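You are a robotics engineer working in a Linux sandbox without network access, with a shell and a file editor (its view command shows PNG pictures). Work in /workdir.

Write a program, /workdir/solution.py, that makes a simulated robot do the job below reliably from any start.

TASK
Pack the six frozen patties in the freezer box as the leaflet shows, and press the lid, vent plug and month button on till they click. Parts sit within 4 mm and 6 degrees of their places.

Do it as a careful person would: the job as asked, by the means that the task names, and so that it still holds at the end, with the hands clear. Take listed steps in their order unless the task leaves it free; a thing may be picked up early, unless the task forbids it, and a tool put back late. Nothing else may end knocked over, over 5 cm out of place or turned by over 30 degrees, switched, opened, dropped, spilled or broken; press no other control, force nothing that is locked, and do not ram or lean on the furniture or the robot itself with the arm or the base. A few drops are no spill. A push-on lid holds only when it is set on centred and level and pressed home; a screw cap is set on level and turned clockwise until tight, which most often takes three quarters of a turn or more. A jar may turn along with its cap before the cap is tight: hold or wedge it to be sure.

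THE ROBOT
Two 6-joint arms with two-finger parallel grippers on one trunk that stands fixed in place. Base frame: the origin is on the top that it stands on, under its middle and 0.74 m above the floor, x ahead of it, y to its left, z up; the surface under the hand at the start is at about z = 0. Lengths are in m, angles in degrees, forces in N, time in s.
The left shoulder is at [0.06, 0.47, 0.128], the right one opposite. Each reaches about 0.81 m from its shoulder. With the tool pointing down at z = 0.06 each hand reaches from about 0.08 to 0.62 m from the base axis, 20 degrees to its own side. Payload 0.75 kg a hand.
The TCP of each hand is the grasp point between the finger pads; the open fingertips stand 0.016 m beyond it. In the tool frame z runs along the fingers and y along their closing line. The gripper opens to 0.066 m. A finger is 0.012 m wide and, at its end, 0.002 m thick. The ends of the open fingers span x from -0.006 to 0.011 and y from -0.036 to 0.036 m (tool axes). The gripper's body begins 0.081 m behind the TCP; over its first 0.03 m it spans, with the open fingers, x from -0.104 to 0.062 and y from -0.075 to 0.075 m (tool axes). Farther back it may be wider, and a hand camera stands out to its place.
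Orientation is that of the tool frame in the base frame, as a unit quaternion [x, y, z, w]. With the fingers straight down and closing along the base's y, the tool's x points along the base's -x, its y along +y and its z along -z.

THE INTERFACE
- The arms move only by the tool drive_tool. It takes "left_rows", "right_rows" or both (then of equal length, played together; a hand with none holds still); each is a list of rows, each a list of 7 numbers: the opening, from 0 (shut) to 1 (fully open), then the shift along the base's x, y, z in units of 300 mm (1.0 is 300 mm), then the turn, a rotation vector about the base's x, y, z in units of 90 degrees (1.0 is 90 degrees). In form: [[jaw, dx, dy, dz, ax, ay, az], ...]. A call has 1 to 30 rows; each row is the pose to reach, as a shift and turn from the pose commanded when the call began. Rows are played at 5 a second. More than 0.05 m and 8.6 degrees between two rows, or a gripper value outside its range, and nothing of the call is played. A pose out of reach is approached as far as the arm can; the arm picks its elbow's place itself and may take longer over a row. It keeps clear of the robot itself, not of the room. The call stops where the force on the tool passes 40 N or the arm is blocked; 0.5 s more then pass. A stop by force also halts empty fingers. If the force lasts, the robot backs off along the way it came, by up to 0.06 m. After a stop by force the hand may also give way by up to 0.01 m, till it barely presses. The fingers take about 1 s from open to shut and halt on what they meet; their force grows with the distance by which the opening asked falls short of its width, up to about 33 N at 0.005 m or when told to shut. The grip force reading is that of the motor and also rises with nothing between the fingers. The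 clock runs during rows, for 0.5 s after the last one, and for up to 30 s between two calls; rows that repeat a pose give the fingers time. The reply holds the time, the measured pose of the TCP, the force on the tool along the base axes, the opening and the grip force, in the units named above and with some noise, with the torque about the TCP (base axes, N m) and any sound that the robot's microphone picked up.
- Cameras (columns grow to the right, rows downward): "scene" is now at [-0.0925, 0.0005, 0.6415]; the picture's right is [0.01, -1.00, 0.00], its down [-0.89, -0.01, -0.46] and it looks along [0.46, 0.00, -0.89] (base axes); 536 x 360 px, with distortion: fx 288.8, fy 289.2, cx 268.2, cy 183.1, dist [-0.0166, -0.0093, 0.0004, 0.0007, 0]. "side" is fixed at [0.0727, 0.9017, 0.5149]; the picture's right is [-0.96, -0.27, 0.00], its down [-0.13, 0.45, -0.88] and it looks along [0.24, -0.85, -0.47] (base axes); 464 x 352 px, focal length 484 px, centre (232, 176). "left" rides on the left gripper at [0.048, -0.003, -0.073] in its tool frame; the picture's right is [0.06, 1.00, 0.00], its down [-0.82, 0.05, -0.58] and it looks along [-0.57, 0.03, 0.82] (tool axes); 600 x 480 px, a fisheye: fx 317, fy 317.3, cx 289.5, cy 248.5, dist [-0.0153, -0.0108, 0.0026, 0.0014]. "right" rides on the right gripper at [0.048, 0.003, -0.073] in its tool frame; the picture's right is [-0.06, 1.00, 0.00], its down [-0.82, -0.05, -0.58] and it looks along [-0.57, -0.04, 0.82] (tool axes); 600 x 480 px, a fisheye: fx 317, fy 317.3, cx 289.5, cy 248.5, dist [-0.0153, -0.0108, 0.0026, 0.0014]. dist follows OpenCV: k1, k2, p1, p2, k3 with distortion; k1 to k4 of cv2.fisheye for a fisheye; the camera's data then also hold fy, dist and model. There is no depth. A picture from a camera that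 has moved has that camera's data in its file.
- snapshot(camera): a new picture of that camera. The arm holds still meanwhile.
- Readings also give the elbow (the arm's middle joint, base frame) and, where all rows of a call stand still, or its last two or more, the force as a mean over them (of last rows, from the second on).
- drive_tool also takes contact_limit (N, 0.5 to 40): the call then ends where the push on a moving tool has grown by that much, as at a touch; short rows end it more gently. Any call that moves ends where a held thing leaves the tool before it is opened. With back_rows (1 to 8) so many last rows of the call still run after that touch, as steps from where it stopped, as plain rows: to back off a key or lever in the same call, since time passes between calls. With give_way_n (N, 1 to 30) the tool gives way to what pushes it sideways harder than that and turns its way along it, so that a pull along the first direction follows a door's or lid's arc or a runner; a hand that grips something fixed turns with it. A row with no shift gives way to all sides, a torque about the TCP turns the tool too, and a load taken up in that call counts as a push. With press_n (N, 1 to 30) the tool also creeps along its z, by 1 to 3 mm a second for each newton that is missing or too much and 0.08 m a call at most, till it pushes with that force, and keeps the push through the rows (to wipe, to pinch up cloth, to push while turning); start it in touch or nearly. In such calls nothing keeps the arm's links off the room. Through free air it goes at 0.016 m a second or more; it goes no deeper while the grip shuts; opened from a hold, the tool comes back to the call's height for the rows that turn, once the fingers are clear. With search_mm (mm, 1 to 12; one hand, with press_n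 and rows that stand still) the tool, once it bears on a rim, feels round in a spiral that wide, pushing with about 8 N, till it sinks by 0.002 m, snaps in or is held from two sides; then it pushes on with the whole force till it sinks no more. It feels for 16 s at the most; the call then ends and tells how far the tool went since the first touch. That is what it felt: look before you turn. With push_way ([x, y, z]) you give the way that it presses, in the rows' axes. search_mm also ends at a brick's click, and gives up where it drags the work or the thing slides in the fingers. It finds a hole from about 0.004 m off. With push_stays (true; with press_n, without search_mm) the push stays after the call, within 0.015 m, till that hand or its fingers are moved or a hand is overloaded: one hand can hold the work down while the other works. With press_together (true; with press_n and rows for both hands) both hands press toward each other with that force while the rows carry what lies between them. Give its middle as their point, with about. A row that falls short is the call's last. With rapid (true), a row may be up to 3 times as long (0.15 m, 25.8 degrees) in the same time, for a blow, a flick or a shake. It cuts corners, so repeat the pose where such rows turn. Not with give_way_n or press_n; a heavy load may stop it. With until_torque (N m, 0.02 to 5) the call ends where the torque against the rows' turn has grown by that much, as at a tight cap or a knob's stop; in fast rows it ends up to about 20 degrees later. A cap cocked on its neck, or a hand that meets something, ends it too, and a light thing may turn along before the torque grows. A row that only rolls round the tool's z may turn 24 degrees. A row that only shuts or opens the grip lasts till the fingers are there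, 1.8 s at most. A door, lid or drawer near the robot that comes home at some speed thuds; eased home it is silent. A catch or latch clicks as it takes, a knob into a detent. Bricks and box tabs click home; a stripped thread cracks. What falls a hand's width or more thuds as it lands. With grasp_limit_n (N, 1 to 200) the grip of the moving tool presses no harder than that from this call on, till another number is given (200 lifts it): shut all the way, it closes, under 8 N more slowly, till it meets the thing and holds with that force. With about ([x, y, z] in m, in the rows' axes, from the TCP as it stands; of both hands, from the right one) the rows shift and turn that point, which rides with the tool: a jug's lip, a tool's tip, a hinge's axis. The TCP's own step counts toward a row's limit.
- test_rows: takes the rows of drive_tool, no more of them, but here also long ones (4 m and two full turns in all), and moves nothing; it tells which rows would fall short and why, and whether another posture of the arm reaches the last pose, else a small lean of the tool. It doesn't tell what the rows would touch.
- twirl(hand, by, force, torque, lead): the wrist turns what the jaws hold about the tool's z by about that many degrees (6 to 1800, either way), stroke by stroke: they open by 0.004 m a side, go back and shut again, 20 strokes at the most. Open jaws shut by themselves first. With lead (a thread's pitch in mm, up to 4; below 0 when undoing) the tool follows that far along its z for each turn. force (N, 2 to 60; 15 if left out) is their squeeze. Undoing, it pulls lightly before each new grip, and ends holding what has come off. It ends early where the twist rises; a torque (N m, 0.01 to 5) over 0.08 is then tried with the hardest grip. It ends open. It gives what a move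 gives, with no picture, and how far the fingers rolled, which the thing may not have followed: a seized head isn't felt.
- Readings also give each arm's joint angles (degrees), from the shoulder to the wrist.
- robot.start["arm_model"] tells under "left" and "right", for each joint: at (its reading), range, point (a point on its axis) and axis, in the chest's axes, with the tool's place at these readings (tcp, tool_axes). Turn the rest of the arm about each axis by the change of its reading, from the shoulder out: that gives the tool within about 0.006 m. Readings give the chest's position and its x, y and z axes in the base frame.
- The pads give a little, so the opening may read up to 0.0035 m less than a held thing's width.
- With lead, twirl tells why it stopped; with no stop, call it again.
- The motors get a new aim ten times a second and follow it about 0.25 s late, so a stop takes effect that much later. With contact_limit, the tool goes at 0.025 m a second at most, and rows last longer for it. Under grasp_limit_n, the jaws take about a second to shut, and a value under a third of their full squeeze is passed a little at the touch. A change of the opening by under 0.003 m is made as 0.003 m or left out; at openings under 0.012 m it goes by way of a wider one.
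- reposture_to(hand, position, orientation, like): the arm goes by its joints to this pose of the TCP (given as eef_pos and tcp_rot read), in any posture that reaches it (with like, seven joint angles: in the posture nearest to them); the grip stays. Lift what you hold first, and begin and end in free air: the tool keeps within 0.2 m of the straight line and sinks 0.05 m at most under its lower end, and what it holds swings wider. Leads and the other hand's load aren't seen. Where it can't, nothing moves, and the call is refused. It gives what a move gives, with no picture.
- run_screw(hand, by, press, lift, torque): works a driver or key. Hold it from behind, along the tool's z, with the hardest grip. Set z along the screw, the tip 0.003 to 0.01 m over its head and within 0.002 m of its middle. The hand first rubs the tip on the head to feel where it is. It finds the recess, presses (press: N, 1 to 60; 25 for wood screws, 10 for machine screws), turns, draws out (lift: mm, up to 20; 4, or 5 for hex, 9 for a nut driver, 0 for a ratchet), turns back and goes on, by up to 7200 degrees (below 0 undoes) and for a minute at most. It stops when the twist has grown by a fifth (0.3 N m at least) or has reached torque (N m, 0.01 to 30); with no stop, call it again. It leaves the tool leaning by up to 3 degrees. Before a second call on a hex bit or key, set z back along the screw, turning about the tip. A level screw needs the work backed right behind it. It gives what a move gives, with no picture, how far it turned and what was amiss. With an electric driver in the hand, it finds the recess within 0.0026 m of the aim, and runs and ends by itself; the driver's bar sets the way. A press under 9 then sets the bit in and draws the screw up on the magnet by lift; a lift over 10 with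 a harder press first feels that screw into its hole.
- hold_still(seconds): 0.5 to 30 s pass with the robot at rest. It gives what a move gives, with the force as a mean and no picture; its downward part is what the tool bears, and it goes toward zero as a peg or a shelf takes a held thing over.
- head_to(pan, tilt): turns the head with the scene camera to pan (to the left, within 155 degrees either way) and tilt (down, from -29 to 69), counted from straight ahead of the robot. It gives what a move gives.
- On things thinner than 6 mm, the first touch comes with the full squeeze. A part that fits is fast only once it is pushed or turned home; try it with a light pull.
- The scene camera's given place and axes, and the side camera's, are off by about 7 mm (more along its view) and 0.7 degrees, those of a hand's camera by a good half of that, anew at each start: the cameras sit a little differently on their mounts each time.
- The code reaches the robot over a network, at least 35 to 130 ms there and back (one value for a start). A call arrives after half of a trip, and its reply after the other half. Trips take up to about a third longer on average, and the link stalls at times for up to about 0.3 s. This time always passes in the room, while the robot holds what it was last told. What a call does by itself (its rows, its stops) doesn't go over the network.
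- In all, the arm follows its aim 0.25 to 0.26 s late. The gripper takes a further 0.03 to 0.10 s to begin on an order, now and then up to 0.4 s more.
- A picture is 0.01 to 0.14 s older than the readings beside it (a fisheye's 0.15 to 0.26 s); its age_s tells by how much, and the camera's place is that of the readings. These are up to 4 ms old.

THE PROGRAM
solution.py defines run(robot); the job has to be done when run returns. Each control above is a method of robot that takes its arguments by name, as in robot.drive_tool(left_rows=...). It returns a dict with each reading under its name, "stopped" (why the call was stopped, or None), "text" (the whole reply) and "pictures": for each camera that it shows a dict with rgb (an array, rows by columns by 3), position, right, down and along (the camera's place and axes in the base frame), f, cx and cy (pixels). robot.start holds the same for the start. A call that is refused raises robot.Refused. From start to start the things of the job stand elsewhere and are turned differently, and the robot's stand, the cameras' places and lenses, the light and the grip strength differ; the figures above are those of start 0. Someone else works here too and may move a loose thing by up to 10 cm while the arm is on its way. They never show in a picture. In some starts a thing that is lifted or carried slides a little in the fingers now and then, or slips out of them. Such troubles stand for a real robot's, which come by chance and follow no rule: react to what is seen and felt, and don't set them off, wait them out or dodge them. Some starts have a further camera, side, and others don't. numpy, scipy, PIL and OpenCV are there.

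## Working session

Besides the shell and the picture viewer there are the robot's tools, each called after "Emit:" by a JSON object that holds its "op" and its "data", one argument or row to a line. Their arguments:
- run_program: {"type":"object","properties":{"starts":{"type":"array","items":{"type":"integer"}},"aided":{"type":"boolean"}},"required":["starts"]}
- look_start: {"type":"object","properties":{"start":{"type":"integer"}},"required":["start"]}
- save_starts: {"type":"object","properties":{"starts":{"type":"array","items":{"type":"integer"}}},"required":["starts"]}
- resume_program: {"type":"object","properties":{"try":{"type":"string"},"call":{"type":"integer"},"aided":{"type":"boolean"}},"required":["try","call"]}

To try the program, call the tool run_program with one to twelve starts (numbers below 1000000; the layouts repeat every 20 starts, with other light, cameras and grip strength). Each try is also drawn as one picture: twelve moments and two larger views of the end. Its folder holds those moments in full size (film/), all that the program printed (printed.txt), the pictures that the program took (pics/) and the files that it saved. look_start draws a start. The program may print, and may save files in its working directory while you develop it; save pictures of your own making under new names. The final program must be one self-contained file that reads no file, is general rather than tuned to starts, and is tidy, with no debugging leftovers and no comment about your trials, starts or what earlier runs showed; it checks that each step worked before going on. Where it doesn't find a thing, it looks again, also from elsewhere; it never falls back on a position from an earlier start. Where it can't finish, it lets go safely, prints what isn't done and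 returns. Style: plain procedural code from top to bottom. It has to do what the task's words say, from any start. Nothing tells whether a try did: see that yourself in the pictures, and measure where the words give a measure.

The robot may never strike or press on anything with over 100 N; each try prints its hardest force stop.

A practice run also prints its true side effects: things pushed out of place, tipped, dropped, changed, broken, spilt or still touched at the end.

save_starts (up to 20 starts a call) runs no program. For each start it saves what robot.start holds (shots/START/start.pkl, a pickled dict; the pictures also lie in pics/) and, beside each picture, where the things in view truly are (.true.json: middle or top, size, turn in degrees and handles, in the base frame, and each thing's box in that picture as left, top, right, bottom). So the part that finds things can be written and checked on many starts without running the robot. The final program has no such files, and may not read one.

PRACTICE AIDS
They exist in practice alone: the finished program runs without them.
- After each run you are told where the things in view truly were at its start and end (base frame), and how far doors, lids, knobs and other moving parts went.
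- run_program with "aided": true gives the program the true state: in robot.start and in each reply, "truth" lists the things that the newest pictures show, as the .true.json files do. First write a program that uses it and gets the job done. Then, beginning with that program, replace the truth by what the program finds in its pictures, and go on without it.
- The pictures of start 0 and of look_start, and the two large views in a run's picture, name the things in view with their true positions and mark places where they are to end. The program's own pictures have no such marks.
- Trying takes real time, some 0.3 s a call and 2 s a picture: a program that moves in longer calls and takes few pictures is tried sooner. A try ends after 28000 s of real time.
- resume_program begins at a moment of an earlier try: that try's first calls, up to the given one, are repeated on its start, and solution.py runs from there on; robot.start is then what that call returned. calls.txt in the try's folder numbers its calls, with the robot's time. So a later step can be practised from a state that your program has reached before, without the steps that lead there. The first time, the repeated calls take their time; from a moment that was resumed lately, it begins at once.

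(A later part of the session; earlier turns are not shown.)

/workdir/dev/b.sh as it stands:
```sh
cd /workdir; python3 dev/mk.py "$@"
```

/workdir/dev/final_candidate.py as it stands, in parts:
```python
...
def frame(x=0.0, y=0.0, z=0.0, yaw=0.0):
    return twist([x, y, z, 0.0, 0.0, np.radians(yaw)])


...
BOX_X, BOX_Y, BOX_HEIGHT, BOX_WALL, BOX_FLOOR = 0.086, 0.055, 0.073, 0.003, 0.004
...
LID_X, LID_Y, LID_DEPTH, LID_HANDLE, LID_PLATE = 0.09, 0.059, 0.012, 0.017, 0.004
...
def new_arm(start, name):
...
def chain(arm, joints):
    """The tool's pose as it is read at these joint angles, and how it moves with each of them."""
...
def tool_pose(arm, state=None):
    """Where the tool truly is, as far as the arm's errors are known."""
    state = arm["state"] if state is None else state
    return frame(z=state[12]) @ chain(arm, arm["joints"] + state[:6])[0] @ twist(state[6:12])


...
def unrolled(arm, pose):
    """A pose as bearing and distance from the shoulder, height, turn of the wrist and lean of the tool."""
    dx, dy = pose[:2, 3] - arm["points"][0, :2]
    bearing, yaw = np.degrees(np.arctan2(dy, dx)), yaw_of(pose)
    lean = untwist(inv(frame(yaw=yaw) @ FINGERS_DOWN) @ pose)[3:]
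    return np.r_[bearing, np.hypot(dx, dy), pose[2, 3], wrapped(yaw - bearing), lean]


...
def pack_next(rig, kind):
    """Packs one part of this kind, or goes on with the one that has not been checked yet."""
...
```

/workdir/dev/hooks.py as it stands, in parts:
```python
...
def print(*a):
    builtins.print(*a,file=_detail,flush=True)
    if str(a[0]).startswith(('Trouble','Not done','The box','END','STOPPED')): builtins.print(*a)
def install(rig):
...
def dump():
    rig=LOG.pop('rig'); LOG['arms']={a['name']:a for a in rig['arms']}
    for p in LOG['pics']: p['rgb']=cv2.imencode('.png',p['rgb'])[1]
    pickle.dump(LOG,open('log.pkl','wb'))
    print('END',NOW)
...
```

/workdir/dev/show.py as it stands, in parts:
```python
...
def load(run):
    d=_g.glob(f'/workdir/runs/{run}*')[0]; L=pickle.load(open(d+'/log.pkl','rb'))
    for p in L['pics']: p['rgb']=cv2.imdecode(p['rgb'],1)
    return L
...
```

View /workdir/runs/026_start2019/film.png

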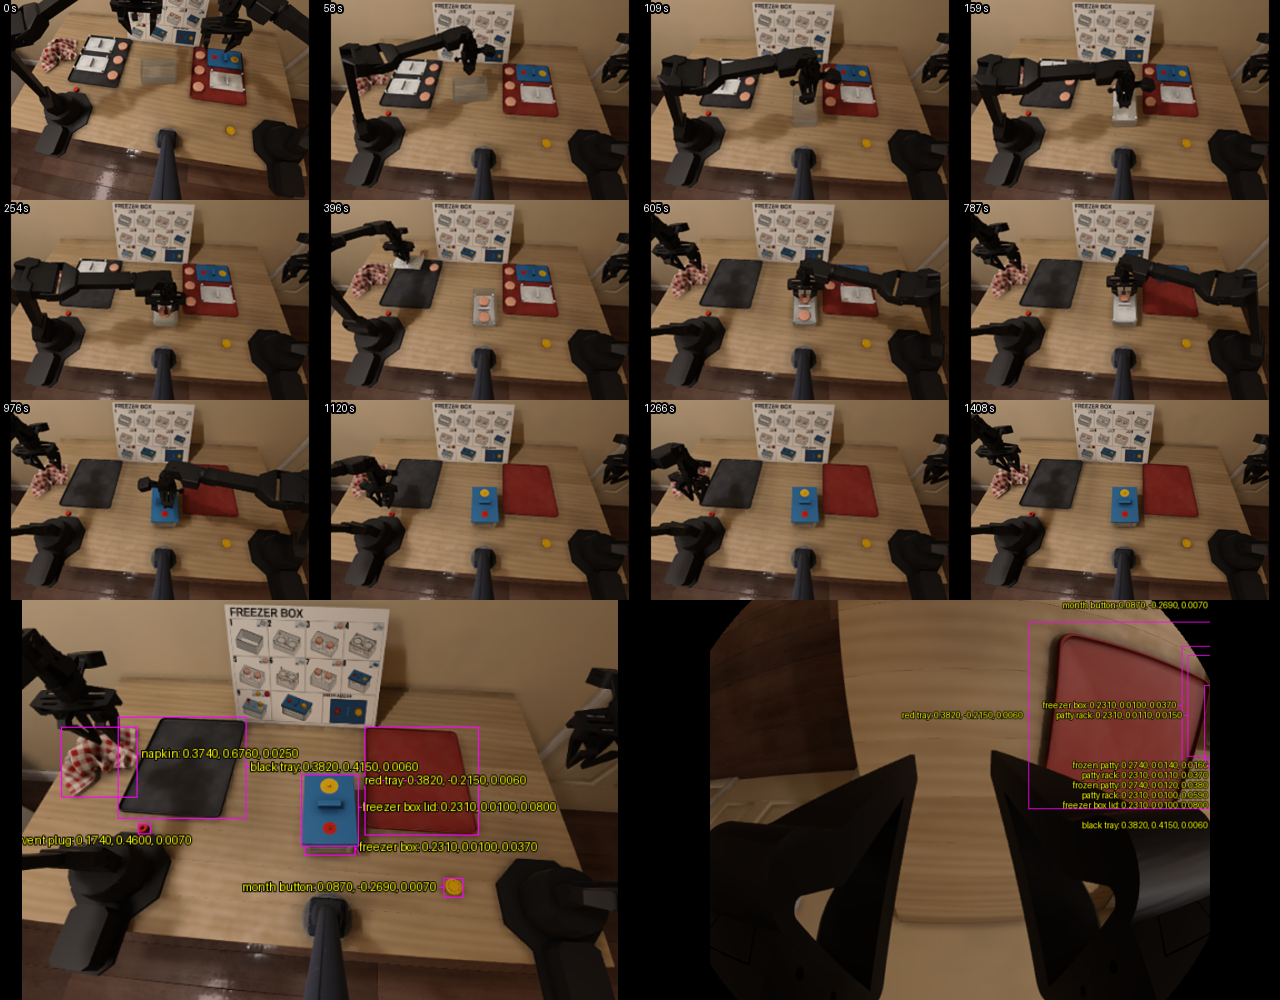

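```bash
cd /workdir && python3 - <<'E'
from PIL import Image
import json
d='runs/026_start2019/pics/'
names=['630_left','634_left','637_left','657_left','660_left','663_left']
W=Image.new('RGB',(1800,960))
for i,n in enumerate(names):
    W.paste(Image.open(d+n+'.png').convert('RGB'),((i%3)*600,(i//3)*480))
    j=json.load(open(d+n+'.json')); print(n,{k:j[k] for k in j if k in('position','along','down')})
W.save('v.png')
E
ls dev; cat dev/mk.py; ls runs/026_start2019; cat runs/026_start2019/printed.txt
```

```text
630_left {'position': [0.2588, 0.0497, 0.2172], 'down': [0.0571, -0.824, 0.5636], 'along': [0.0412, -0.5621, -0.826]}
634_left {'position': [0.1631, 0.4762, 0.2272], 'down': [0.9821, 0.0416, 0.1836], 'along': [0.1818, 0.0439, -0.9824]}
637_left {'position': [0.1756, 0.4759, 0.1571], 'down': [0.9852, 0.0401, 0.1671], 'along': [0.1657, 0.0368, -0.9855]}
657_left {'position': [0.242, 0.055, 0.2181], 'down': [0.1175, -0.8152, 0.5671], 'along': [0.0865, -0.5604, -0.8237]}
660_left {'position': [0.1571, 0.4651, 0.2266], 'down': [0.9833, 0.0303, 0.1791], 'along': [0.1782, 0.0339, -0.9834]}
663_left {'position': [0.173, 0.456, 0.1838], 'down': [0.9762, -0.1393, 0.1659], 'along': [0.1671, -0.0033, -0.9859]}
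an1.py
an2.py
an3.py
an4.py
an5.py
an6.py
b.sh
b0.sh
bx.py
cal1.pkl
cal1.py
cap_range.py
capgeo.py
chk.py
col.py
col2.py
col3.py
crop.py
det.py
det2.py
dims.py
dl.py
dr.py
drop.py
f2.py
final_candidate.py
fing.pkl
fingcal.py
hooks.py
job0.py
judge.py
kin.py
leaf.py
margins.py
mk.py
probe_fine.py
probe_lib.py
probe_reach.py
rd.py
refit.py
show.py
st.py
t1.py
t10.py
t11.py
t12.py
t13.py
t14.py
t15.py
t16.py
t17.py
t18.py
t19.py
t2.py
t20.py
t3.py
t4.py
t5.py
t6.py
t7.py
t8.py
t9.py
tw_caps.py
tw_drop.py
tw_offset.py
tw_res1.py
u.py
vis0.py
# mk.py [final | tweak files...]: builds /workdir/solution.py
import glob,sys
def source(dev,last='f'):
    s='\n\n\n'.join(open(f).read().strip('\n') for f in sorted(glob.glob('/workdir/src/[a-%s]_*.py'%last)))+'\n'
    if dev:
        for old,new in (('"info": info[best]}','"info": info[best], "count": len(edges), "edges": edges, "found": found[best]}'),
                        ('    arm["grip"] = arm["mount"] @ fit["pose"]\n','    arm["grip"] = arm["mount"] @ fit["pose"]\n    return fit\n')):
            assert s.count(old)==1; s=s.replace(old,new)
    return s
if __name__=='__main__':
    if sys.argv[1:]==['final']: s=source(False)
    else: s='\n\n'.join([source(True)]+[open(f).read() for f in ['/workdir/dev/hooks.py']+sys.argv[1:]])
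    compile(s,'solution.py','exec'); open('/workdir/solution.py','w').write(s)
calls.txt
film
film.png
pics
printed.txt
solution.py
Trouble: the plug slipped out of the fingers
Trouble: something is in the fingers' way at the plug
Trouble: something is in the fingers' way at the plug
Trouble: something is in the fingers' way at the plug
Trouble: something is in the fingers' way at the plug
Trouble: something is in the fingers' way at the plug
Not done: plug, button.
```

View /workdir/v.png

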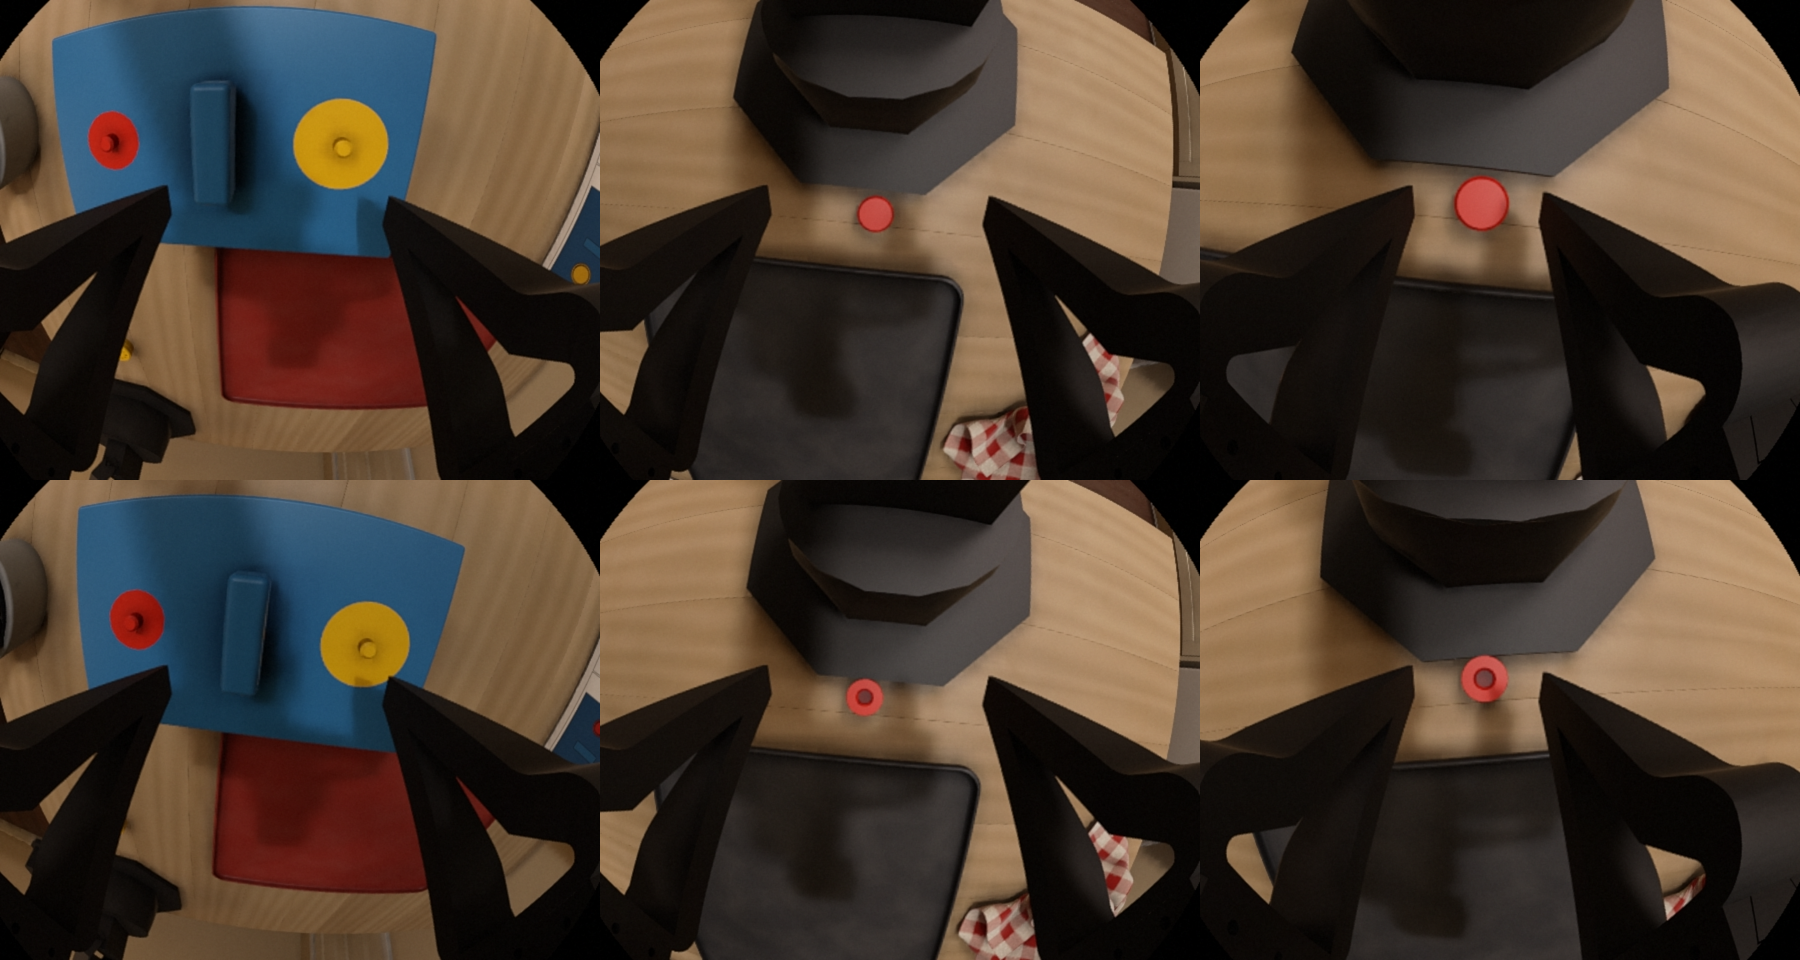

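```bash
cd /workdir && cat dev/hooks.py; echo ------; cat dev/tw_res1.py; echo ------; cat dev/tw_caps.py; echo -----; cat dev/tw_drop.py; echo ----; cat dev/show.py; cat dev/u.py; bash dev/b.sh
```

```text
# ---- practice only
from itertools import takewhile
import pickle, time, traceback
LOG={'drive':[],'fits':[],'pics':[]}
TRUE={'freezer box':'box','patty rack':'rack','frozen patty':'patty','freezer box lid':'lid','vent plug':'plug','month button':'button'}
NOW=[0,0]
import builtins
_detail=open('detail.txt','w')
def print(*a):
    builtins.print(*a,file=_detail,flush=True)
    if str(a[0]).startswith(('Trouble','Not done','The box','END','STOPPED')): builtins.print(*a)
def install(rig):
    g=globals(); rb=rig['robot']
    def keep(pic):
        for i,p in enumerate(LOG['pics']):
            if p['rgb'] is pic['rgb']: return i
        LOG['pics'].append({k:v for k,v in pic.items() if isinstance(k,str)}); return len(LOG['pics'])-1
    class P:
        start=rb.start; Refused=rb.Refused; last=None
        def __getattr__(s,n):
            def call(**k):
                r=getattr(rb,n)(**k); s.last=r; NOW[0]=r.get('time_s',NOW[0]); NOW[1]+=1
                if n=='snapshot':
                    p=list(r['pictures'].values())[0]; p['truth']=r.get('truth'); p['call']=NOW[1]
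                    if k['camera']=='scene': print('  [%d] scene'%keep(p))
                if r.get('stopped'): print('STOPPED',NOW,r['stopped'])
                for line in r['text'].split('\n'):
                    if 'heard' in line.lower(): print('SOUND',NOW,line)
                return r
            return call
    rig['robot']=proxy=P()
    s0=g['send']
    def send(rig,arm,commands,still=1,**o):
        j0,p0=arm['joints'].copy(),arm['play'].copy(); h=arm['name']; goal=arm.pop('goal',None)
        try: s0(rig,arm,commands,still,**o)
        finally:
            r=proxy.last
            if h+'_ft_force' in r: LOG['drive'].append(dict(h=h,j0=j0,p0=p0,jg=goal,cmd=commands[-1] if commands else j0+p0,j1=arm['joints'].copy(),n=len(commands),F=np.r_[arm['force'],r[h+'_moment']],held=arm['held'] and arm['held']['kind'],t=r['time_s'],op=arm['opening'],call=NOW[1],T=tool_pose(arm),by=[f.name for f in traceback.extract_stack()[-6:-1]]))
    g['send']=send
    d0=g['drive']
    def drive(rig,arm,path):
        j=arm['joints']
        for T in path[::4]+path[-1:]: j=joints_for(arm,T,j)
        arm['goal']=j; d0(rig,arm,path)
    g['drive']=drive
    t0=g['take_picture']
    def take_picture(rig,arm):
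        pic=t0(rig,arm); pic['h']=arm['name']; pic['opening']=arm['opening']; pic['cam']=tool_pose(arm)@arm['mount']; pic['mount']=arm['mount']; keep(pic); return pic
    g['take_picture']=take_picture
    l0=g['locate']
    def locate(arm,pic,thing,span,others=(),**k):
        before=pickle.dumps((arm,thing,span,others,k)); old=thing['pose']
        f=l0(arm,pic,thing,span,others,**k); i=keep(pic)
        LOG['fits'].append(dict(pic=i,what=thing['kind'],fit=f,before=before,cam=tool_pose(arm)@arm['mount'],pose=thing['pose']))
        msg=''
        if f:
            msg=('' if 'state' in f else 'ASKEW %.0f '%tilt_of(thing['pose']))+'%.2f n%d at %s %.1f moved %s'%(f['share'],f['count'],np.round(thing['pose'][:3,3]*1e3,1),yaw_of(thing['pose']),np.round(gap(thing['pose'],old)[[0,1,2,5]]*[1e3,1e3,1e3,57.3],1))
        c=[t for t in pic.get('truth') or [] if TRUE.get(t['name'])==thing['kind']]
        if c:
            tr=min(c,key=lambda t:norm(np.r_[t['centre'][:2],t['foot_top_z'][0]]-thing['pose'][:3,3])); msg+=' true %s z%s y%s t%s'%(tr['centre'][:2],tr['foot_top_z'][0],tr['yaw'],tr.get('tilt'))
        print('  [%d] %s %s%s'%(i,thing['kind'],'' if f else 'NOT FOUND',msg))
        return f
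    g['locate']=locate
    m0=g['measure_grip']
    def measure_grip(arm,pic):
        before=pickle.dumps(arm); old=arm['grip']; f=None; k=arm['held']['kind']
        try: f=m0(arm,pic)
        finally:
            i=keep(pic); LOG['fits'].append(dict(pic=i,what='held '+k,fit=f,before=before,grip=arm['grip']))
            print('  [%d] held %s'%(i,k),'NOT FOUND' if not f else '%.2f n%d at %s change %s'%(f['share'],f['count'],np.round(arm['grip'][:3,3]*1e3,1),np.round(gap(arm['grip'],old)*([1e3]*3+[57.3]*3),1)))
        return f
    g['measure_grip']=measure_grip
    f0=g['fit_fingers']
    def fit_fingers(pic,*a):
        f=f0(pic,*a); LOG['fits'].append(dict(pic=keep(pic),what='fingers',fit=f)); print('  fingers',f and '%.2f'%f['share']); return f
    g['fit_fingers']=fit_fingers
    def trace(name,show):
        f0=g[name]
        def f(rig,*a,**k):
            if name in ('deliver','survey'): print('=====',name,NOW,show(rig,*a) if name=='deliver' else '')
            r=f0(rig,*a,**k)
            if name!='deliver': print('   >',name,show(rig,*a),np.round(r,4) if isinstance(r,float) else '')
            return r
        g[name]=f
    miss=lambda arm,T:np.round(gap(T,tool_pose(arm))*([1e3]*3+[57.3]*3),1)
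    trace('deliver',lambda rig,arm,t,*a:(t['kind'],np.round(t['pose'][:2,3],3).tolist()))
    trace('check_seat',lambda rig,arm,t:'off %s %s'%(t['kind'],np.round((t['pose']-rig['box']['pose']@t['seat'])[:3,3]*1e3,1)))
    trace('drag',lambda rig,arm,d:'%s F %s'%(np.round(d[:2]*1e3,1),' '.join('%.0f'%d['F'][2] for d in LOG['drive'][-18:] if 'drag' in d['by'])))
    trace('survey',lambda rig,*a:'leaflet %s '%np.round(rig['leaflet'],3)+' '.join('%s%s'%(t['kind'],np.round(t['pose'][:2,3]*1e3).astype(int)) for t in rig['loose']))
    trace('lower',lambda rig,arm,T,*a:'z %.4f miss %s F %s'%(T[2,3],miss(arm,T),arm['force']))
    trace('grasp',lambda rig,arm,*a:'%s %s yaw %.0f wrist %.0f lean %.0f room %.3f opening %.4f'%(a[0]['kind'],arm['name'],yaw_of(tool_pose(arm)),unrolled(arm,tool_pose(arm))[3],57.3*unrolled(arm,tool_pose(arm))[5],room(rig,arm,tool_pose(arm)),arm['opening']))
    trace('press',lambda rig,arm,*a:' '.join('%.0f'%d['F'][2] for d in list(takewhile(lambda d:'press' in d['by'],LOG['drive'][::-1]))[::-1]))
    trace('release',lambda rig,arm,*a:'opening %.4f'%[d for d in LOG['drive'] if 'set_jaw' in d['by']][-1]['op'])
    LOG['rig']=rig
def dump():
    rig=LOG.pop('rig'); LOG['arms']={a['name']:a for a in rig['arms']}
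    for p in LOG['pics']: p['rgb']=cv2.imencode('.png',p['rgb'])[1]
    pickle.dump(LOG,open('log.pkl','wb'))
    print('END',NOW)
np.set_printoptions(suppress=True,linewidth=170)

_insist,_run=insist,run
def insist(rig,*a):
    if 'rig' not in LOG:
        install(rig); globals().get('tweak',lambda rig:0)(rig)
    return _insist(rig,*a)
def run(robot):
    try: _run(robot)
    finally: dump()
------
def run(robot):
    L=pickle.load(open('/workdir/runs/018_start115/log.pkl','rb'))
    f=[f for f in L['fits'] if f['pic']==99][0]; arm=pickle.loads(f['before'])[0]
    d=[d for d in L['drive'] if d['call']==715][0]
    take_readings(arm,robot.start); arm['play']=d['cmd']-d['j1']; arm['jaw']=0.0
    rig={'robot':robot,'clicks':0}
    def show(tag):
        r=robot.snapshot(camera='left')
        builtins.print(tag,np.round(tool_pose(arm)[:3,3]*1e3,1),arm['force'],[(t['centre'],t.get('tilt'),t['foot_top_z']) for t in r['truth'] if 'plug' in t['name']])
    show('snap'); spot=tool_pose(arm)
    for k in range(4):
        for i in range(3): bear_down(rig,arm,spot,0.002)
        show(k)
        if arm['force'][2]>30: break
    move(rig,arm,tool_pose(arm),0.01); rise(rig,arm,0.14); show('up')
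------
ORDER[:]=['lid','plug','button']
-----
DROP=dict(rack=0.7,patty=0.5,lid=1,plug=1,button=1)
def tweak(rig):
    g=globals(); s0=g['set_down']; rng=np.random.default_rng(int(abs(rig['robot'].start['left_eef_pos'][0])*1e4)); seen=set()
    def set_down(rig,arm,holder,seat):
        k=arm['held']['kind']; n=len(rig['packed'])
        if n not in seen:
            seen.add(n)
            if rng.random()<DROP[k]:
                rise(rig,arm,0.13); share=rng.uniform(0.1,0.85)
                goal=holding_at(arm,at_height(holder['pose']@seat,0.115),max(SEAT_TURNS[k],key=lambda t:ease(rig,arm,holding_at(arm,at_height(holder['pose']@seat,0.09),t))))
                move(rig,arm,between(arm,tool_pose(arm),goal,share))
                t=arm['held']; let_go(arm); set_jaw(rig,arm,min(arm['opening']+0.01,0.066)); set_jaw(rig,arm,0.0)
                raise Trouble('TEST drop %s %d share %.2f at %s'%(k,n,share,np.round(t['pose'][:3,3],3)))
        return s0(rig,arm,holder,seat)
    g['set_down']=set_down
----
import sys; sys.path.insert(0,'/workdir/dev')
from u import *
import glob as _g
np.set_printoptions(suppress=True,linewidth=170)
import mk; exec(mk.source(True,'f'))
def load(run):
    d=_g.glob(f'/workdir/runs/{run}*')[0]; L=pickle.load(open(d+'/log.pkl','rb'))
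    for p in L['pics']: p['rgb']=cv2.imdecode(p['rgb'],1)
    return L
def overlay(p,fits,s=1.5,g=.7,tag=''):
    im=cv2.resize(gam(p['rgb'],g),None,fx=s,fy=s,interpolation=cv2.INTER_CUBIC)
    for r in fits:
      if r:
        for u,w in zip(project(p,mapped(r['pose'],r['edges'][:,:3])),r['found']): cv2.circle(im,tuple(np.round(u*s+(s-1)/2).astype(int)),1,(0,255,0) if w>.3 else (255,0,255),-1)
    cv2.putText(im,tag,(4,22),0,.7,(255,255,0),2)
    return im
if __name__=='__main__':
    L=load(sys.argv[1]); ids=[int(x) for x in sys.argv[2].split(',')]; s=float(sys.argv[3]) if len(sys.argv)>3 else 1
    n=int(sys.argv[4]) if len(sys.argv)>4 else (2 if len(ids)<=4 else 3)
    tile([overlay(L['pics'][i],[f['fit'] for f in L['fits'] if f['pic']==i and len(sys.argv)<6],s,tag=str(i)) for i in ids],n)
import pickle,cv2,numpy as np,glob,os,json
from scipy.spatial.transform import Rotation as Rot
def L(run,n): return pickle.load(open(f'/workdir/runs/{run}/{n}.pkl','rb'))
def pic(r): return list(r['pictures'].values())[0]
def gam(im,g=0.6): return (255*(im/255.)**g).astype(np.uint8)
def tile(ims,n,s=1.0,out='/workdir/v.png'):
    h=max(i.shape[0] for i in ims); w=max(i.shape[1] for i in ims)
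    W=np.zeros((h*((len(ims)+n-1)//n),w*n,3),np.uint8)
    for k,i in enumerate(ims): W[(k//n)*h:(k//n)*h+i.shape[0],(k%n)*w:(k%n)*w+i.shape[1]]=i
    if s!=1: W=cv2.resize(W,None,fx=s,fy=s,interpolation=cv2.INTER_CUBIC if s>1 else cv2.INTER_AREA)
    cv2.imwrite(out,W[:,:,::-1])
def camT(p):
    R=np.array([p['right'],p['down'],p['along']]).T
    U,_,V=np.linalg.svd(R); T=np.eye(4); T[:3,:3]=U@V; T[:3,3]=p['position']; return T
def toolT(r,h):
    T=np.eye(4); T[:3,:3]=Rot.from_quat(r[h+'_tcp_rot']).as_matrix(); T[:3,3]=r[h+'_eef_pos']; return T
def app(T,P): return np.asarray(P)@T[:3,:3].T+T[:3,3]
inv=np.linalg.inv
def proj(p,P):
    x,y,z=P[...,0],P[...,1],P[...,2]
    k=p.get('dist',[0]*5)
    if p.get('model')=='fisheye':
        r=np.hypot(x,y)+1e-12; t=np.arctan2(r,z); t2=t*t
        d=t*(1+t2*(k[0]+t2*(k[1]+t2*(k[2]+t2*k[3]))))/r
        a,b=x*d,y*d
    else:
        a,b=x/z,y/z; r2=a*a+b*b; g=1+r2*(k[0]+r2*(k[1]+r2*k[4]))
        a,b=a*g+2*k[2]*a*b+k[3]*(r2+2*a*a),b*g+k[2]*(r2+2*b*b)+2*k[3]*a*b
    return np.stack([p['f']*a+p['cx'],p.get('fy',p['f'])*b+p['cy']],-1)
def rect(p,Tco,o,ax,ay,nx,ny,res):
    g=np.array(o)+np.arange(nx)[None,:,None]*res*np.array(ax)+np.arange(ny)[:,None,None]*res*np.array(ay)
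    uv=proj(p,app(Tco,g)).astype(np.float32)
    return cv2.remap(p['rgb'],uv[...,0],uv[...,1],cv2.INTER_CUBIC)
def grid(im,step,col=(0,255,0)):
    im=im.copy()
    im[::step,::2]=col; im[::2,::step]=col
    return im
def unproj(p,uv):
    uv=np.asarray(uv,float); a=(uv[...,0]-p['cx'])/p['f']; b=(uv[...,1]-p['cy'])/p.get('fy',p['f']); k=p.get('dist',[0]*5)
    if p.get('model')=='fisheye':
        d=np.hypot(a,b)+1e-12; t=d.copy()
        for _ in range(6): t2=t*t; t=d/(1+t2*(k[0]+t2*(k[1]+t2*(k[2]+t2*k[3]))))
        return np.stack([a/d*np.sin(t),b/d*np.sin(t),np.cos(t)],-1)
    v=np.stack([a,b,np.ones_like(a)],-1)
    for _ in range(6):
        e=uv-proj(p,v); v[...,0]+=e[...,0]/p['f']; v[...,1]+=e[...,1]/p['f']
    return v/np.linalg.norm(v,axis=-1,keepdims=True)
def samp(im,uv): return cv2.remap(im,uv[...,0].astype(np.float32),uv[...,1].astype(np.float32),cv2.INTER_LINEAR,borderMode=cv2.BORDER_REPLICATE)
```

Emit:
{"op": "run_program", "data": {
  "starts": [2019],
  "aided": false
}}

```text
start 2019: the program ran to its end; ended at 1433 s after 780 calls; force stops 0; side effects: none; picture: runs/027_start2019/film.png
truly, at the start (base frame, m): freezer box middle [0.326, 0.088, 0.037], turned 99.0 degrees; patty rack middle [0.345, 0.458, 0.015], turned -90.0 degrees; frozen patty middle [0.282, 0.319, 0.012], turned -90.0 degrees; frozen patty middle [0.382, 0.319, 0.012], turned 40.0 degrees; patty rack middle [0.482, 0.458, 0.015], turned -90.0 degrees; frozen patty middle [0.482, 0.319, 0.012], turned -20.0 degrees; frozen patty middle [0.282, -0.119, 0.012], turned 110.0 degrees; patty rack middle [0.341, -0.258, 0.015], turned -90.0 degrees; frozen patty middle [0.382, -0.119, 0.012], turned 50.0 degrees; frozen patty middle [0.482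, -0.119, 0.012], turned -180.0 degrees; freezer box lid middle [0.48, -0.251, 0.019], turned -90.0 degrees; vent plug middle [0.178, 0.48, 0.007], turned -46.0 degrees; month button middle [0.087, -0.269, 0.007], turned -66.0 degrees; red tray middle [0.382, -0.215, 0.006], turned -90.0 degrees; freezer box leaflet middle [0.643, 0.1, 0.133], turned -90.0 degrees; black tray middle [0.382, 0.415, 0.006], turned -90.0 degrees
truly, at the end (base frame, m): freezer box middle [0.196, 0.01, 0.037], turned -179.0 degrees; patty rack middle [0.197, 0.009, 0.015], turned -179.0 degrees; frozen patty middle [0.153, 0.008, 0.016], turned 48.0 degrees; frozen patty middle [0.24, 0.01, 0.016], turned 109.0 degrees; patty rack middle [0.196, 0.01, 0.037], turned -179.0 degrees; frozen patty middle [0.152, 0.009, 0.038], turned -90.0 degrees; frozen patty middle [0.239, 0.009, 0.038], turned 8.0 degrees; patty rack middle [0.196, 0.011, 0.059], turned 1.0 degrees; frozen patty middle [0.24, 0.01, 0.06], turned -50.0 degrees; frozen patty middle [0.153, 0.008, 0.06], turned 77.0 degrees; freezer box lid middle [0.196, 0.01, 0.08], turned 1.0 degrees; vent plug middle [0.142, 0.009, 0.084], turned -135.0 degrees; month button middle [0.25, 0.011, 0.085], turned -65.0 degrees; black tray middle [0.382, 0.415, 0.006], turned -90.0 degrees; napkin middle [0.374, 0.676, 0.025], its own corners [[0.412, 0.721, 0.001], [0.251, 0.693, 0.008], [0.405, 0.606, 0.036], [0.496, 0.631, 0.002]], 21% lying open; red tray middle [0.382, -0.215, 0.006], turned -90.0 degrees
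STOPPED [216.4, 105] stopped in row 6 (left hand): the held thing left the tool; the commanded pose is now the measured one
Trouble: the patty slipped out of the fingers
STOPPED [282.2, 133] stopped in row 22 (left hand): the held thing left the tool; the commanded pose is now the measured one
Trouble: the patty slipped out of the fingers
STOPPED [924.5, 494] stopped in row 5 (right hand): the held thing left the tool; the commanded pose is now the measured one
Trouble: the patty slipped out of the fingers
The box is packed; lid, vent plug and month button have clicked home.
END [1433.2, 780]
```

```bash
cd /workdir && grep -n "deliver" runs/027_start2019/detail.txt; awk '/deliver.*plug/,0' runs/027_start2019/detail.txt | head -60; python3 - <<'E'
import pickle,numpy as np,glob
s=pickle.load(open(sorted(glob.glob('shots/*/start.pkl'))[0],'rb'))
m=s['arm_model']['left']
for k in m: print(k,m[k])
E
ls shots | tr '\n' ' '; cat dev/probe_reach.py | head -40
```

```text
14:===== deliver [102.9, 41] ('rack', [0.36, 0.472])
31:===== deliver [188.3, 91] ('patty', [0.3, 0.332])
42:===== deliver [241.7, 115] ('patty', [0.3, 0.33])
62:===== deliver [348.2, 166] ('patty', [0.403, 0.332])
85:===== deliver [457.3, 229] ('rack', [0.5, 0.47])
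102:===== deliver [543.1, 279] ('patty', [0.505, 0.332])
120:===== deliver [653.0, 335] ('patty', [0.298, -0.12])
138:===== deliver [734.3, 380] ('rack', [0.355, -0.263])
155:===== deliver [808.7, 425] ('patty', [0.403, -0.12])
172:===== deliver [884.2, 471] ('patty', [0.505, -0.12])
185:===== deliver [969.7, 509] ('patty', [0.513, -0.113])
208:===== deliver [1086.3, 577] ('lid', [0.495, -0.253])
225:===== deliver [1190.3, 638] ('plug', [0.19, 0.495])
245:===== deliver [1313.1, 706] ('button', [0.095, -0.27])
===== deliver [1190.3, 638] ('plug', [0.19, 0.495])
  [93] plug 0.98 n130 at [178.5 480.    0.4] -0.0 moved [-11.5 -15.   -1.6  -0. ]
  [94] plug 1.00 n120 at [179.3 480.8   0.9] 0.0 moved [0.7 0.8 0.6 0. ]
   > lower z 0.0207 miss [ 0.7  0.4 -0.7 -0.   0.4  0. ] F [1.6 1.1 4.8] 0.0007
   > grasp plug left yaw -0 wrist -5 lean 25 room 0.051 opening 0.0232 
  [95] held plug 0.98 n96 at [-0.6  0.  22. ] change [-0.4  0.  -0.3  0.  -0.8  0. ]
  [96] held plug 0.99 n96 at [-0.8  0.  22.1] change [-0.2  0.   0.   0.  -0.7  0. ]
  [96] lid 1.00 n102 at [209.2  10.3  76.7] 0.7 moved [-1.  -2.7 -0.3  0.6]
  [97] held plug 0.99 n96 at [-0.9  0.  22. ] change [-0.1  0.  -0.1  0.  -0.6  0. ]
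  [97] lid 1.00 n105 at [209.5  10.7  76.7] 1.0 moved [0.3 0.3 0.  0.3]
  [98] held plug 0.99 n96 at [-0.9  0.  21.9] change [-0.1 -0.  -0.1  0.  -0.4  0. ]
   > lower z 0.0990 miss [-0.6 -0.1 -3.5  0.1  0.1 -0.1] F [ 0.7 -1.8 11.9] 0.0035
   > release opening 0.0352 
  [99] lid 1.00 n167 at [209.5  10.7  77.3] 1.1 moved [0.  0.  0.6 0. ]
  [99] plug 0.48 n137 at [154.8   6.4  76.4] 1.1 moved [-0.3 -3.3 -0.9 -0. ]
   > check_seat off plug [-0.3 -3.3 -0.9] 
   > lower z 0.1108 miss [-0.4  0.9 -2.7  0.5 -0.   0.2] F [ 1.  -4.4 11.6] 0.0027
SOUND [1288.8, 696] heard: snap
   > press 10 13 12 16 14 18 17 21 26 10 
  [100] lid 0.94 n169 at [186.1  11.3  77.3] 0.3 moved [-23.4   0.7  -0.1  -0.8]
===== deliver [1313.1, 706] ('button', [0.095, -0.27])
  [101] button 0.85 n134 at [  83.5 -270.8    1.1] 0.0 moved [-11.5  -0.8  -0.9   0. ]
  [102] button 0.81 n135 at [  83.9 -270.7    0.5] -0.0 moved [ 0.4  0.1 -0.6 -0. ]
   > lower z 0.0210 miss [-1.4 -0.8  1.4 -0.2  0.1  0.3] F [-0.2  0.1  3.5] -0.0014
   > grasp button right yaw 90 wrist 7 lean 0 room 0.086 opening 0.0352 
  [103] held button 0.77 n116 at [ 2.8  0.2 19.2] change [-0.   0.2  0.8 -0.  -0.3  0. ]
  [104] held button 0.78 n116 at [ 2.9  0.2 18.9] change [ 0.2 -0.  -0.3  0.   0.2  0. ]
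  [104] lid 1.00 n118 at [185.8  12.9  77.2] 0.3 moved [-0.3  1.5 -0.1 -0. ]
  [105] held button 0.78 n116 at [ 3.   0.2 18.7] change [ 0.1  0.  -0.1 -0.   0.2  0. ]
  [105] lid 1.00 n108 at [185.7  12.9  77.3] 0.3 moved [-0.   0.   0.1  0. ]
  [106] held button 0.78 n116 at [ 3.   0.2 18.8] change [-0.   0.   0.1 -0.  -0.1  0. ]
   > lower z 0.0981 miss [ 0.  -0.2 -0.9 -0.1  0.1 -0.1] F [ 2.   2.4 11.2] 0.0009
   > release opening 0.0471 
  [107] lid 1.00 n143 at [186.   13.   77.1] 0.3 moved [ 0.3  0.1 -0.2  0. ]
  [107] button 0.73 n134 at [240.3  12.8  78.9] 0.3 moved [-0.1 -0.5  1.8  0. ]
   > check_seat off button [-0.1 -0.5  1.8] 
   > lower z 0.1106 miss [-0.3 -1.3  1.1 -0.3  0.2 -0.1] F [1.  3.9 2.4] -0.0011
SOUND [1414.9, 771] heard: snap
   > press 7 9 4 8 8 9 14 13 17 17 19 18 22 28 5 
The box is packed; lid, vent plug and month button have clicked home.
END [1433.2, 780]
at [54.08, 28.24, 0.0, 49.32, 0.05, 103.44, 53.78]
range [[-175.0, 175.0], [-104.0, 70.0], [0.0, 0.0], [2.0, 178.0], [-175.0, 175.0], [-105.0, 126.0], [-175.0, 175.0]]
point [[0.06, 0.47, -0.048], [0.06, 0.47, 0.0], [0.06, 0.47, 0.0], [0.174, 0.3126, 0.2362], [0.2886, 0.1544, 0.2793], [0.3459, 0.0753, 0.3008], [0.3448, 0.0768, 0.1961]]
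axis [[0.0, 0.0, -1.0], [0.8098, 0.5867, 0.0], [0.0, 0.0, 0.0], [0.8098, 0.5867, 0.0], [-0.5729, 0.7908, -0.2155], [0.8099, 0.5865, -0.0008], [0.0108, -0.0135, 0.9999]]
slides [False, False, False, False, False, False, False]
tcp [0.3438, 0.078, 0.1011]
tool_axes [[-0.9999, 0.0045, 0.0101], [0.0047, 0.9999, 0.0135], [-0.01, 0.0135, -0.9999]]
0 1 10 11 12 13 14 15 16 17 18 19 2 20 21 22 23 24 25 26 27 28 29 3 30 31 32 33 34 35 36 37 38 39 4 5 6 7 8 9 import re
def run(robot):
  for name,sg in (('left',1),('right',-1)):
    arm=new_arm(robot.start,name)
    here=tool_pose(arm)
    def ok(parts,op):
        goal=rolled(arm,np.array(parts,float))
        out=np.array(parts,float); out[1]=0.25; out[2]=0.14
        rows=[[op]+(gap(T,here)/ROW_UNITS).tolist() for T in (rolled(arm,out),goal)]
        return 'every row' in robot.test_rows(**{name+'_rows':rows})['text']
    def rmin(b,z,w,lean,op):
        lo,hi=0.09,0.218
        for _ in range(7):
            m=(lo+hi)/2
            if ok([b,m,z,w,0,np.radians(lean),0],op): hi=m
            else: lo=m
        return '%.0f'%(hi*1e3)
    if name=='left':
      for op in (0.0,0.5,1.0):
        print('op',op,'lean 0,5,10,20,30,45,60',[rmin(5,0.018,0,l,op) for l in (0,5,10,20,30,45,60)])
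      print('wrist165 lean',[rmin(5,0.018,165,-l,.5) for l in (0,10,20,30,45)])
      print('z .03 .06 .09 .11 .14',[rmin(5,z,0,0,.5) for z in (.03,.06,.09,.11,.14)])
      print('bearing lean 20',[rmin(b,0.018,0,20,.5) for b in (-110,-90,-45,0,45)])
    print(name,'wrist',[(w,rmin(-40*sg,0.018,w,0,.5)) for w in (-160,-120,-90,-45,-20,-10,0,10,20,45,90,120,160)])
```

```bash
cd /workdir && python3 - <<'E'
import json,glob
for f in sorted(glob.glob('shots/*/pics/*scene*.true.json'),key=lambda f:int(f.split('/')[1])):
    T=json.load(open(f)); T=T if isinstance(T,list) else T.get('things',T)
    o=[]
    for t in T:
        if t['name'] in('vent plug','month button'):
            c=t['centre']; import math
            d=min(math.hypot(c[0]-0.06,c[1]-s*0.47) for s in(1,-1)); o.append('%s %s d=%.3f'%(t['name'],c[:2],d))
    print(f.split('/')[1],o)
print([t for t in T if t['name']=='vent plug'])
E
```

```text
0 ['vent plug [0.152, 0.235] d=0.252', 'month button [0.037, -0.278] d=0.193']
1 ['vent plug [0.072, 0.282] d=0.188', 'month button [0.028, -0.241] d=0.231']
2 ['vent plug [0.134, 0.306] d=0.180', 'month button [0.082, -0.28] d=0.191']
3 ['vent plug [0.204, 0.421] d=0.152', 'month button [0.192, -0.256] d=0.251']
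4 ['vent plug [0.163, 0.328] d=0.175', 'month button [0.108, -0.183] d=0.291']
5 ['vent plug [0.163, 0.552] d=0.132', 'month button [0.106, -0.093] d=0.380']
6 ['vent plug [0.196, 0.473] d=0.136', 'month button [0.111, -0.232] d=0.243']
7 ['vent plug [0.133, 0.262] d=0.220', 'month button [0.062, -0.22] d=0.250']
8 ['vent plug [0.115, 0.298] d=0.181', 'month button [0.252, -0.33] d=0.238']
9 ['vent plug [0.2, 0.461] d=0.140', 'month button [0.09, -0.063] d=0.408']
10 ['vent plug [0.213, 0.447] d=0.155', 'month button [0.006, -0.242] d=0.234']
11 ['vent plug [0.118, 0.325] d=0.156', 'month button [0.127, -0.271] d=0.210']
12 ['vent plug [0.104, 0.276] d=0.199', 'month button [0.107, -0.164] d=0.310']
13 ['vent plug [0.139, 0.363] d=0.133', 'month button [0.137, -0.257] d=0.226']
14 ['vent plug [0.15, 0.365] d=0.138', 'month button [0.174, -0.365] d=0.155']
15 ['vent plug [0.175, 0.375] d=0.149', 'month button [0.161, -0.139] d=0.346']
16 ['vent plug [0.076, 0.222] d=0.249', 'month button [0.053, -0.249] d=0.221']
17 ['vent plug [0.204, 0.545] d=0.162', 'month button [0.135, -0.23] d=0.251']
18 ['vent plug [0.015, 0.327] d=0.150', 'month button [0.202, -0.259] d=0.254']
19 ['vent plug [0.178, 0.48] d=0.118', 'month button [0.087, -0.269] d=0.203']
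20 ['vent plug [0.152, 0.235] d=0.252', 'month button [0.037, -0.278] d=0.193']
21 ['vent plug [0.072, 0.282] d=0.188', 'month button [0.028, -0.242] d=0.230']
22 ['vent plug [0.134, 0.306] d=0.180', 'month button [0.082, -0.28] d=0.191']
23 ['vent plug [0.204, 0.421] d=0.152', 'month button [0.192, -0.256] d=0.251']
24 ['vent plug [0.163, 0.328] d=0.175', 'month button [0.108, -0.183] d=0.291']
25 ['vent plug [0.163, 0.552] d=0.132', 'month button [0.106, -0.093] d=0.380']
26 ['vent plug [0.196, 0.473] d=0.136', 'month button [0.111, -0.232] d=0.243']
27 ['vent plug [0.133, 0.262] d=0.220', 'month button [0.062, -0.22] d=0.250']
28 ['vent plug [0.115, 0.299] d=0.180', 'month button [0.252, -0.33] d=0.238']
29 ['vent plug [0.2, 0.461] d=0.140', 'month button [0.09, -0.063] d=0.408']
30 ['vent plug [0.213, 0.447] d=0.155', 'month button [0.006, -0.242] d=0.234']
31 ['vent plug [0.118, 0.325] d=0.156', 'month button [0.127, -0.271] d=0.210']
32 ['vent plug [0.104, 0.276] d=0.199', 'month button [0.107, -0.164] d=0.310']
33 ['vent plug [0.139, 0.363] d=0.133', 'month button [0.137, -0.257] d=0.226']
34 ['vent plug [0.15, 0.365] d=0.138', 'month button [0.174, -0.365] d=0.155']
35 ['vent plug [0.175, 0.375] d=0.149', 'month button [0.161, -0.139] d=0.346']
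36 ['vent plug [0.077, 0.222] d=0.249', 'month button [0.053, -0.249] d=0.221']
37 ['vent plug [0.204, 0.545] d=0.162', 'month button [0.135, -0.23] d=0.251']
38 ['vent plug [0.015, 0.327] d=0.150', 'month button [0.202, -0.259] d=0.254']
39 ['vent plug [0.178, 0.481] d=0.119', 'month button [0.087, -0.269] d=0.203']
[{'name': 'vent plug', 'centre': [0.178, 0.481, 0.007], 'size': [0.024, 0.024, 0.014], 'yaw': -46.0, 'tilt': 0, 'foot_top_z': [0.0, 0.015], 'box': [120, 192, 131, 201]}]
```

```bash
cd /workdir && cp -r src dev/src_v1 && cat > dev/tw_res2.py <<'E'
def run(robot):
    S=pickle.load(open('/workdir/shots/19/start.pkl','rb')); start=dict(robot.start); start['arm_model']=S['arm_model']
    start['pictures']={n:robot.snapshot(camera=n)['pictures'][n] for n in ('left','right')}
    for k in ('chest axes','chest position'): start.setdefault(k,S[k])
    box={"kind":"box","pose":frame(0.231,0.01,BOX_HEIGHT,4),"seat":frame(),"sits":True,"rests at":BOX_HEIGHT,"height spread":0.0005}
    lid={"kind":"lid","pose":box['pose']@frame(z=LID_PLATE),"seat":frame(z=LID_PLATE),"sits":True,"rests at":BOX_HEIGHT+LID_PLATE,"height spread":0.001,"holder":box,"home":True}
    rig={"robot":robot,"arms":[new_arm(start,n) for n in ("right","left")],"last arm":None,"box":box,"leaflet":np.array([1.0,0.0]),"loose":[],"packed":[lid],"failures":[],"clicks":0}
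    install(rig); g=globals(); s0=g['send']
    def send(rig,arm,commands,still=1,**o):
        try: s0(rig,arm,commands,still,**o)
        finally:
            if unrolled(arm,tool_pose(arm))[1]<0.15:
                c=chain(arm,commands[-1] if commands else arm['joints'])[0]; r=chain(arm,arm['joints'])[0]
                print('      cmd',np.round(unrolled(arm,c)*[1,1e3,1e3,1,57.3,57.3,57.3],1),'read',np.round(unrolled(arm,r)*[1,1e3,1e3,1,57.3,57.3,57.3],1),'F',arm['force'],'|',rig['robot'].last['text'].split('\n')[0][:200])
    g['send']=send
    try: RES(rig)
    finally: dump()
def RES(rig):
    try: pack_next(rig,'plug')
    except Trouble as t: print('Trouble',t); print(rig['robot'].last['text'])
E
bash dev/b.sh dev/tw_res2.py
```

```text
(no output)
```

Emit:
{"op": "resume_program", "data": {
  "try": "026_start2019",
  "call": 597,
  "aided": true
}}

```text
start 2019: the program ran to its end; ended at 1148 s after 51 calls; force stops 0; side effects: none; picture: runs/028_start2019/film.png
truly, at the start (base frame, m): freezer box middle [0.326, 0.088, 0.037], turned 99.0 degrees; patty rack middle [0.345, 0.458, 0.015], turned -90.0 degrees; frozen patty middle [0.282, 0.319, 0.012], turned -90.0 degrees; frozen patty middle [0.382, 0.319, 0.012], turned 40.0 degrees; patty rack middle [0.482, 0.458, 0.015], turned -90.0 degrees; frozen patty middle [0.482, 0.319, 0.012], turned -20.0 degrees; frozen patty middle [0.282, -0.119, 0.012], turned 110.0 degrees; patty rack middle [0.341, -0.258, 0.015], turned -90.0 degrees; frozen patty middle [0.382, -0.119, 0.012], turned 50.0 degrees; frozen patty middle [0.482, -0.119, 0.012], turned -180.0 degrees; freezer box lid middle [0.48, -0.251, 0.019], turned -90.0 degrees; vent plug middle [0.178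, 0.48, 0.007], turned -46.0 degrees; month button middle [0.087, -0.269, 0.007], turned -66.0 degrees; red tray middle [0.382, -0.215, 0.006], turned -90.0 degrees; freezer box leaflet middle [0.643, 0.1, 0.133], turned -90.0 degrees; black tray middle [0.382, 0.415, 0.006], turned -90.0 degrees
truly, at the end (base frame, m): freezer box middle [0.231, 0.01, 0.037], turned -176.0 degrees; patty rack middle [0.231, 0.011, 0.015], turned -176.0 degrees; frozen patty middle [0.187, 0.007, 0.016], turned -10.0 degrees; frozen patty middle [0.274, 0.014, 0.016], turned 120.0 degrees; patty rack middle [0.231, 0.011, 0.037], turned -176.0 degrees; frozen patty middle [0.187, 0.009, 0.038], turned 74.0 degrees; frozen patty middle [0.274, 0.012, 0.038], turned 30.0 degrees; patty rack middle [0.231, 0.01, 0.059], turned 4.0 degrees; frozen patty middle [0.274, 0.013, 0.06], turned -30.0 degrees; frozen patty middle [0.187, 0.005, 0.06], turned 72.0 degrees; freezer box lid middle [0.231, 0.01, 0.08], turned 4.0 degrees; vent plug middle [0.174, 0.46, 0.007], turned -2.0 degrees; month button middle [0.087, -0.269, 0.007], turned -66.0 degrees; black tray middle [0.382, 0.415, 0.006], turned -90.0 degrees; napkin middle [0.374, 0.676, 0.025], its own corners [[0.412, 0.721, 0.001], [0.251, 0.693, 0.008], [0.405, 0.606, 0.036], [0.496, 0.631, 0.002]], 21% lying open; red tray middle [0.382, -0.215, 0.006], turned -90.0 degrees
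Trouble something is in the fingers' way at the plug
END [1147.7, 49]
```

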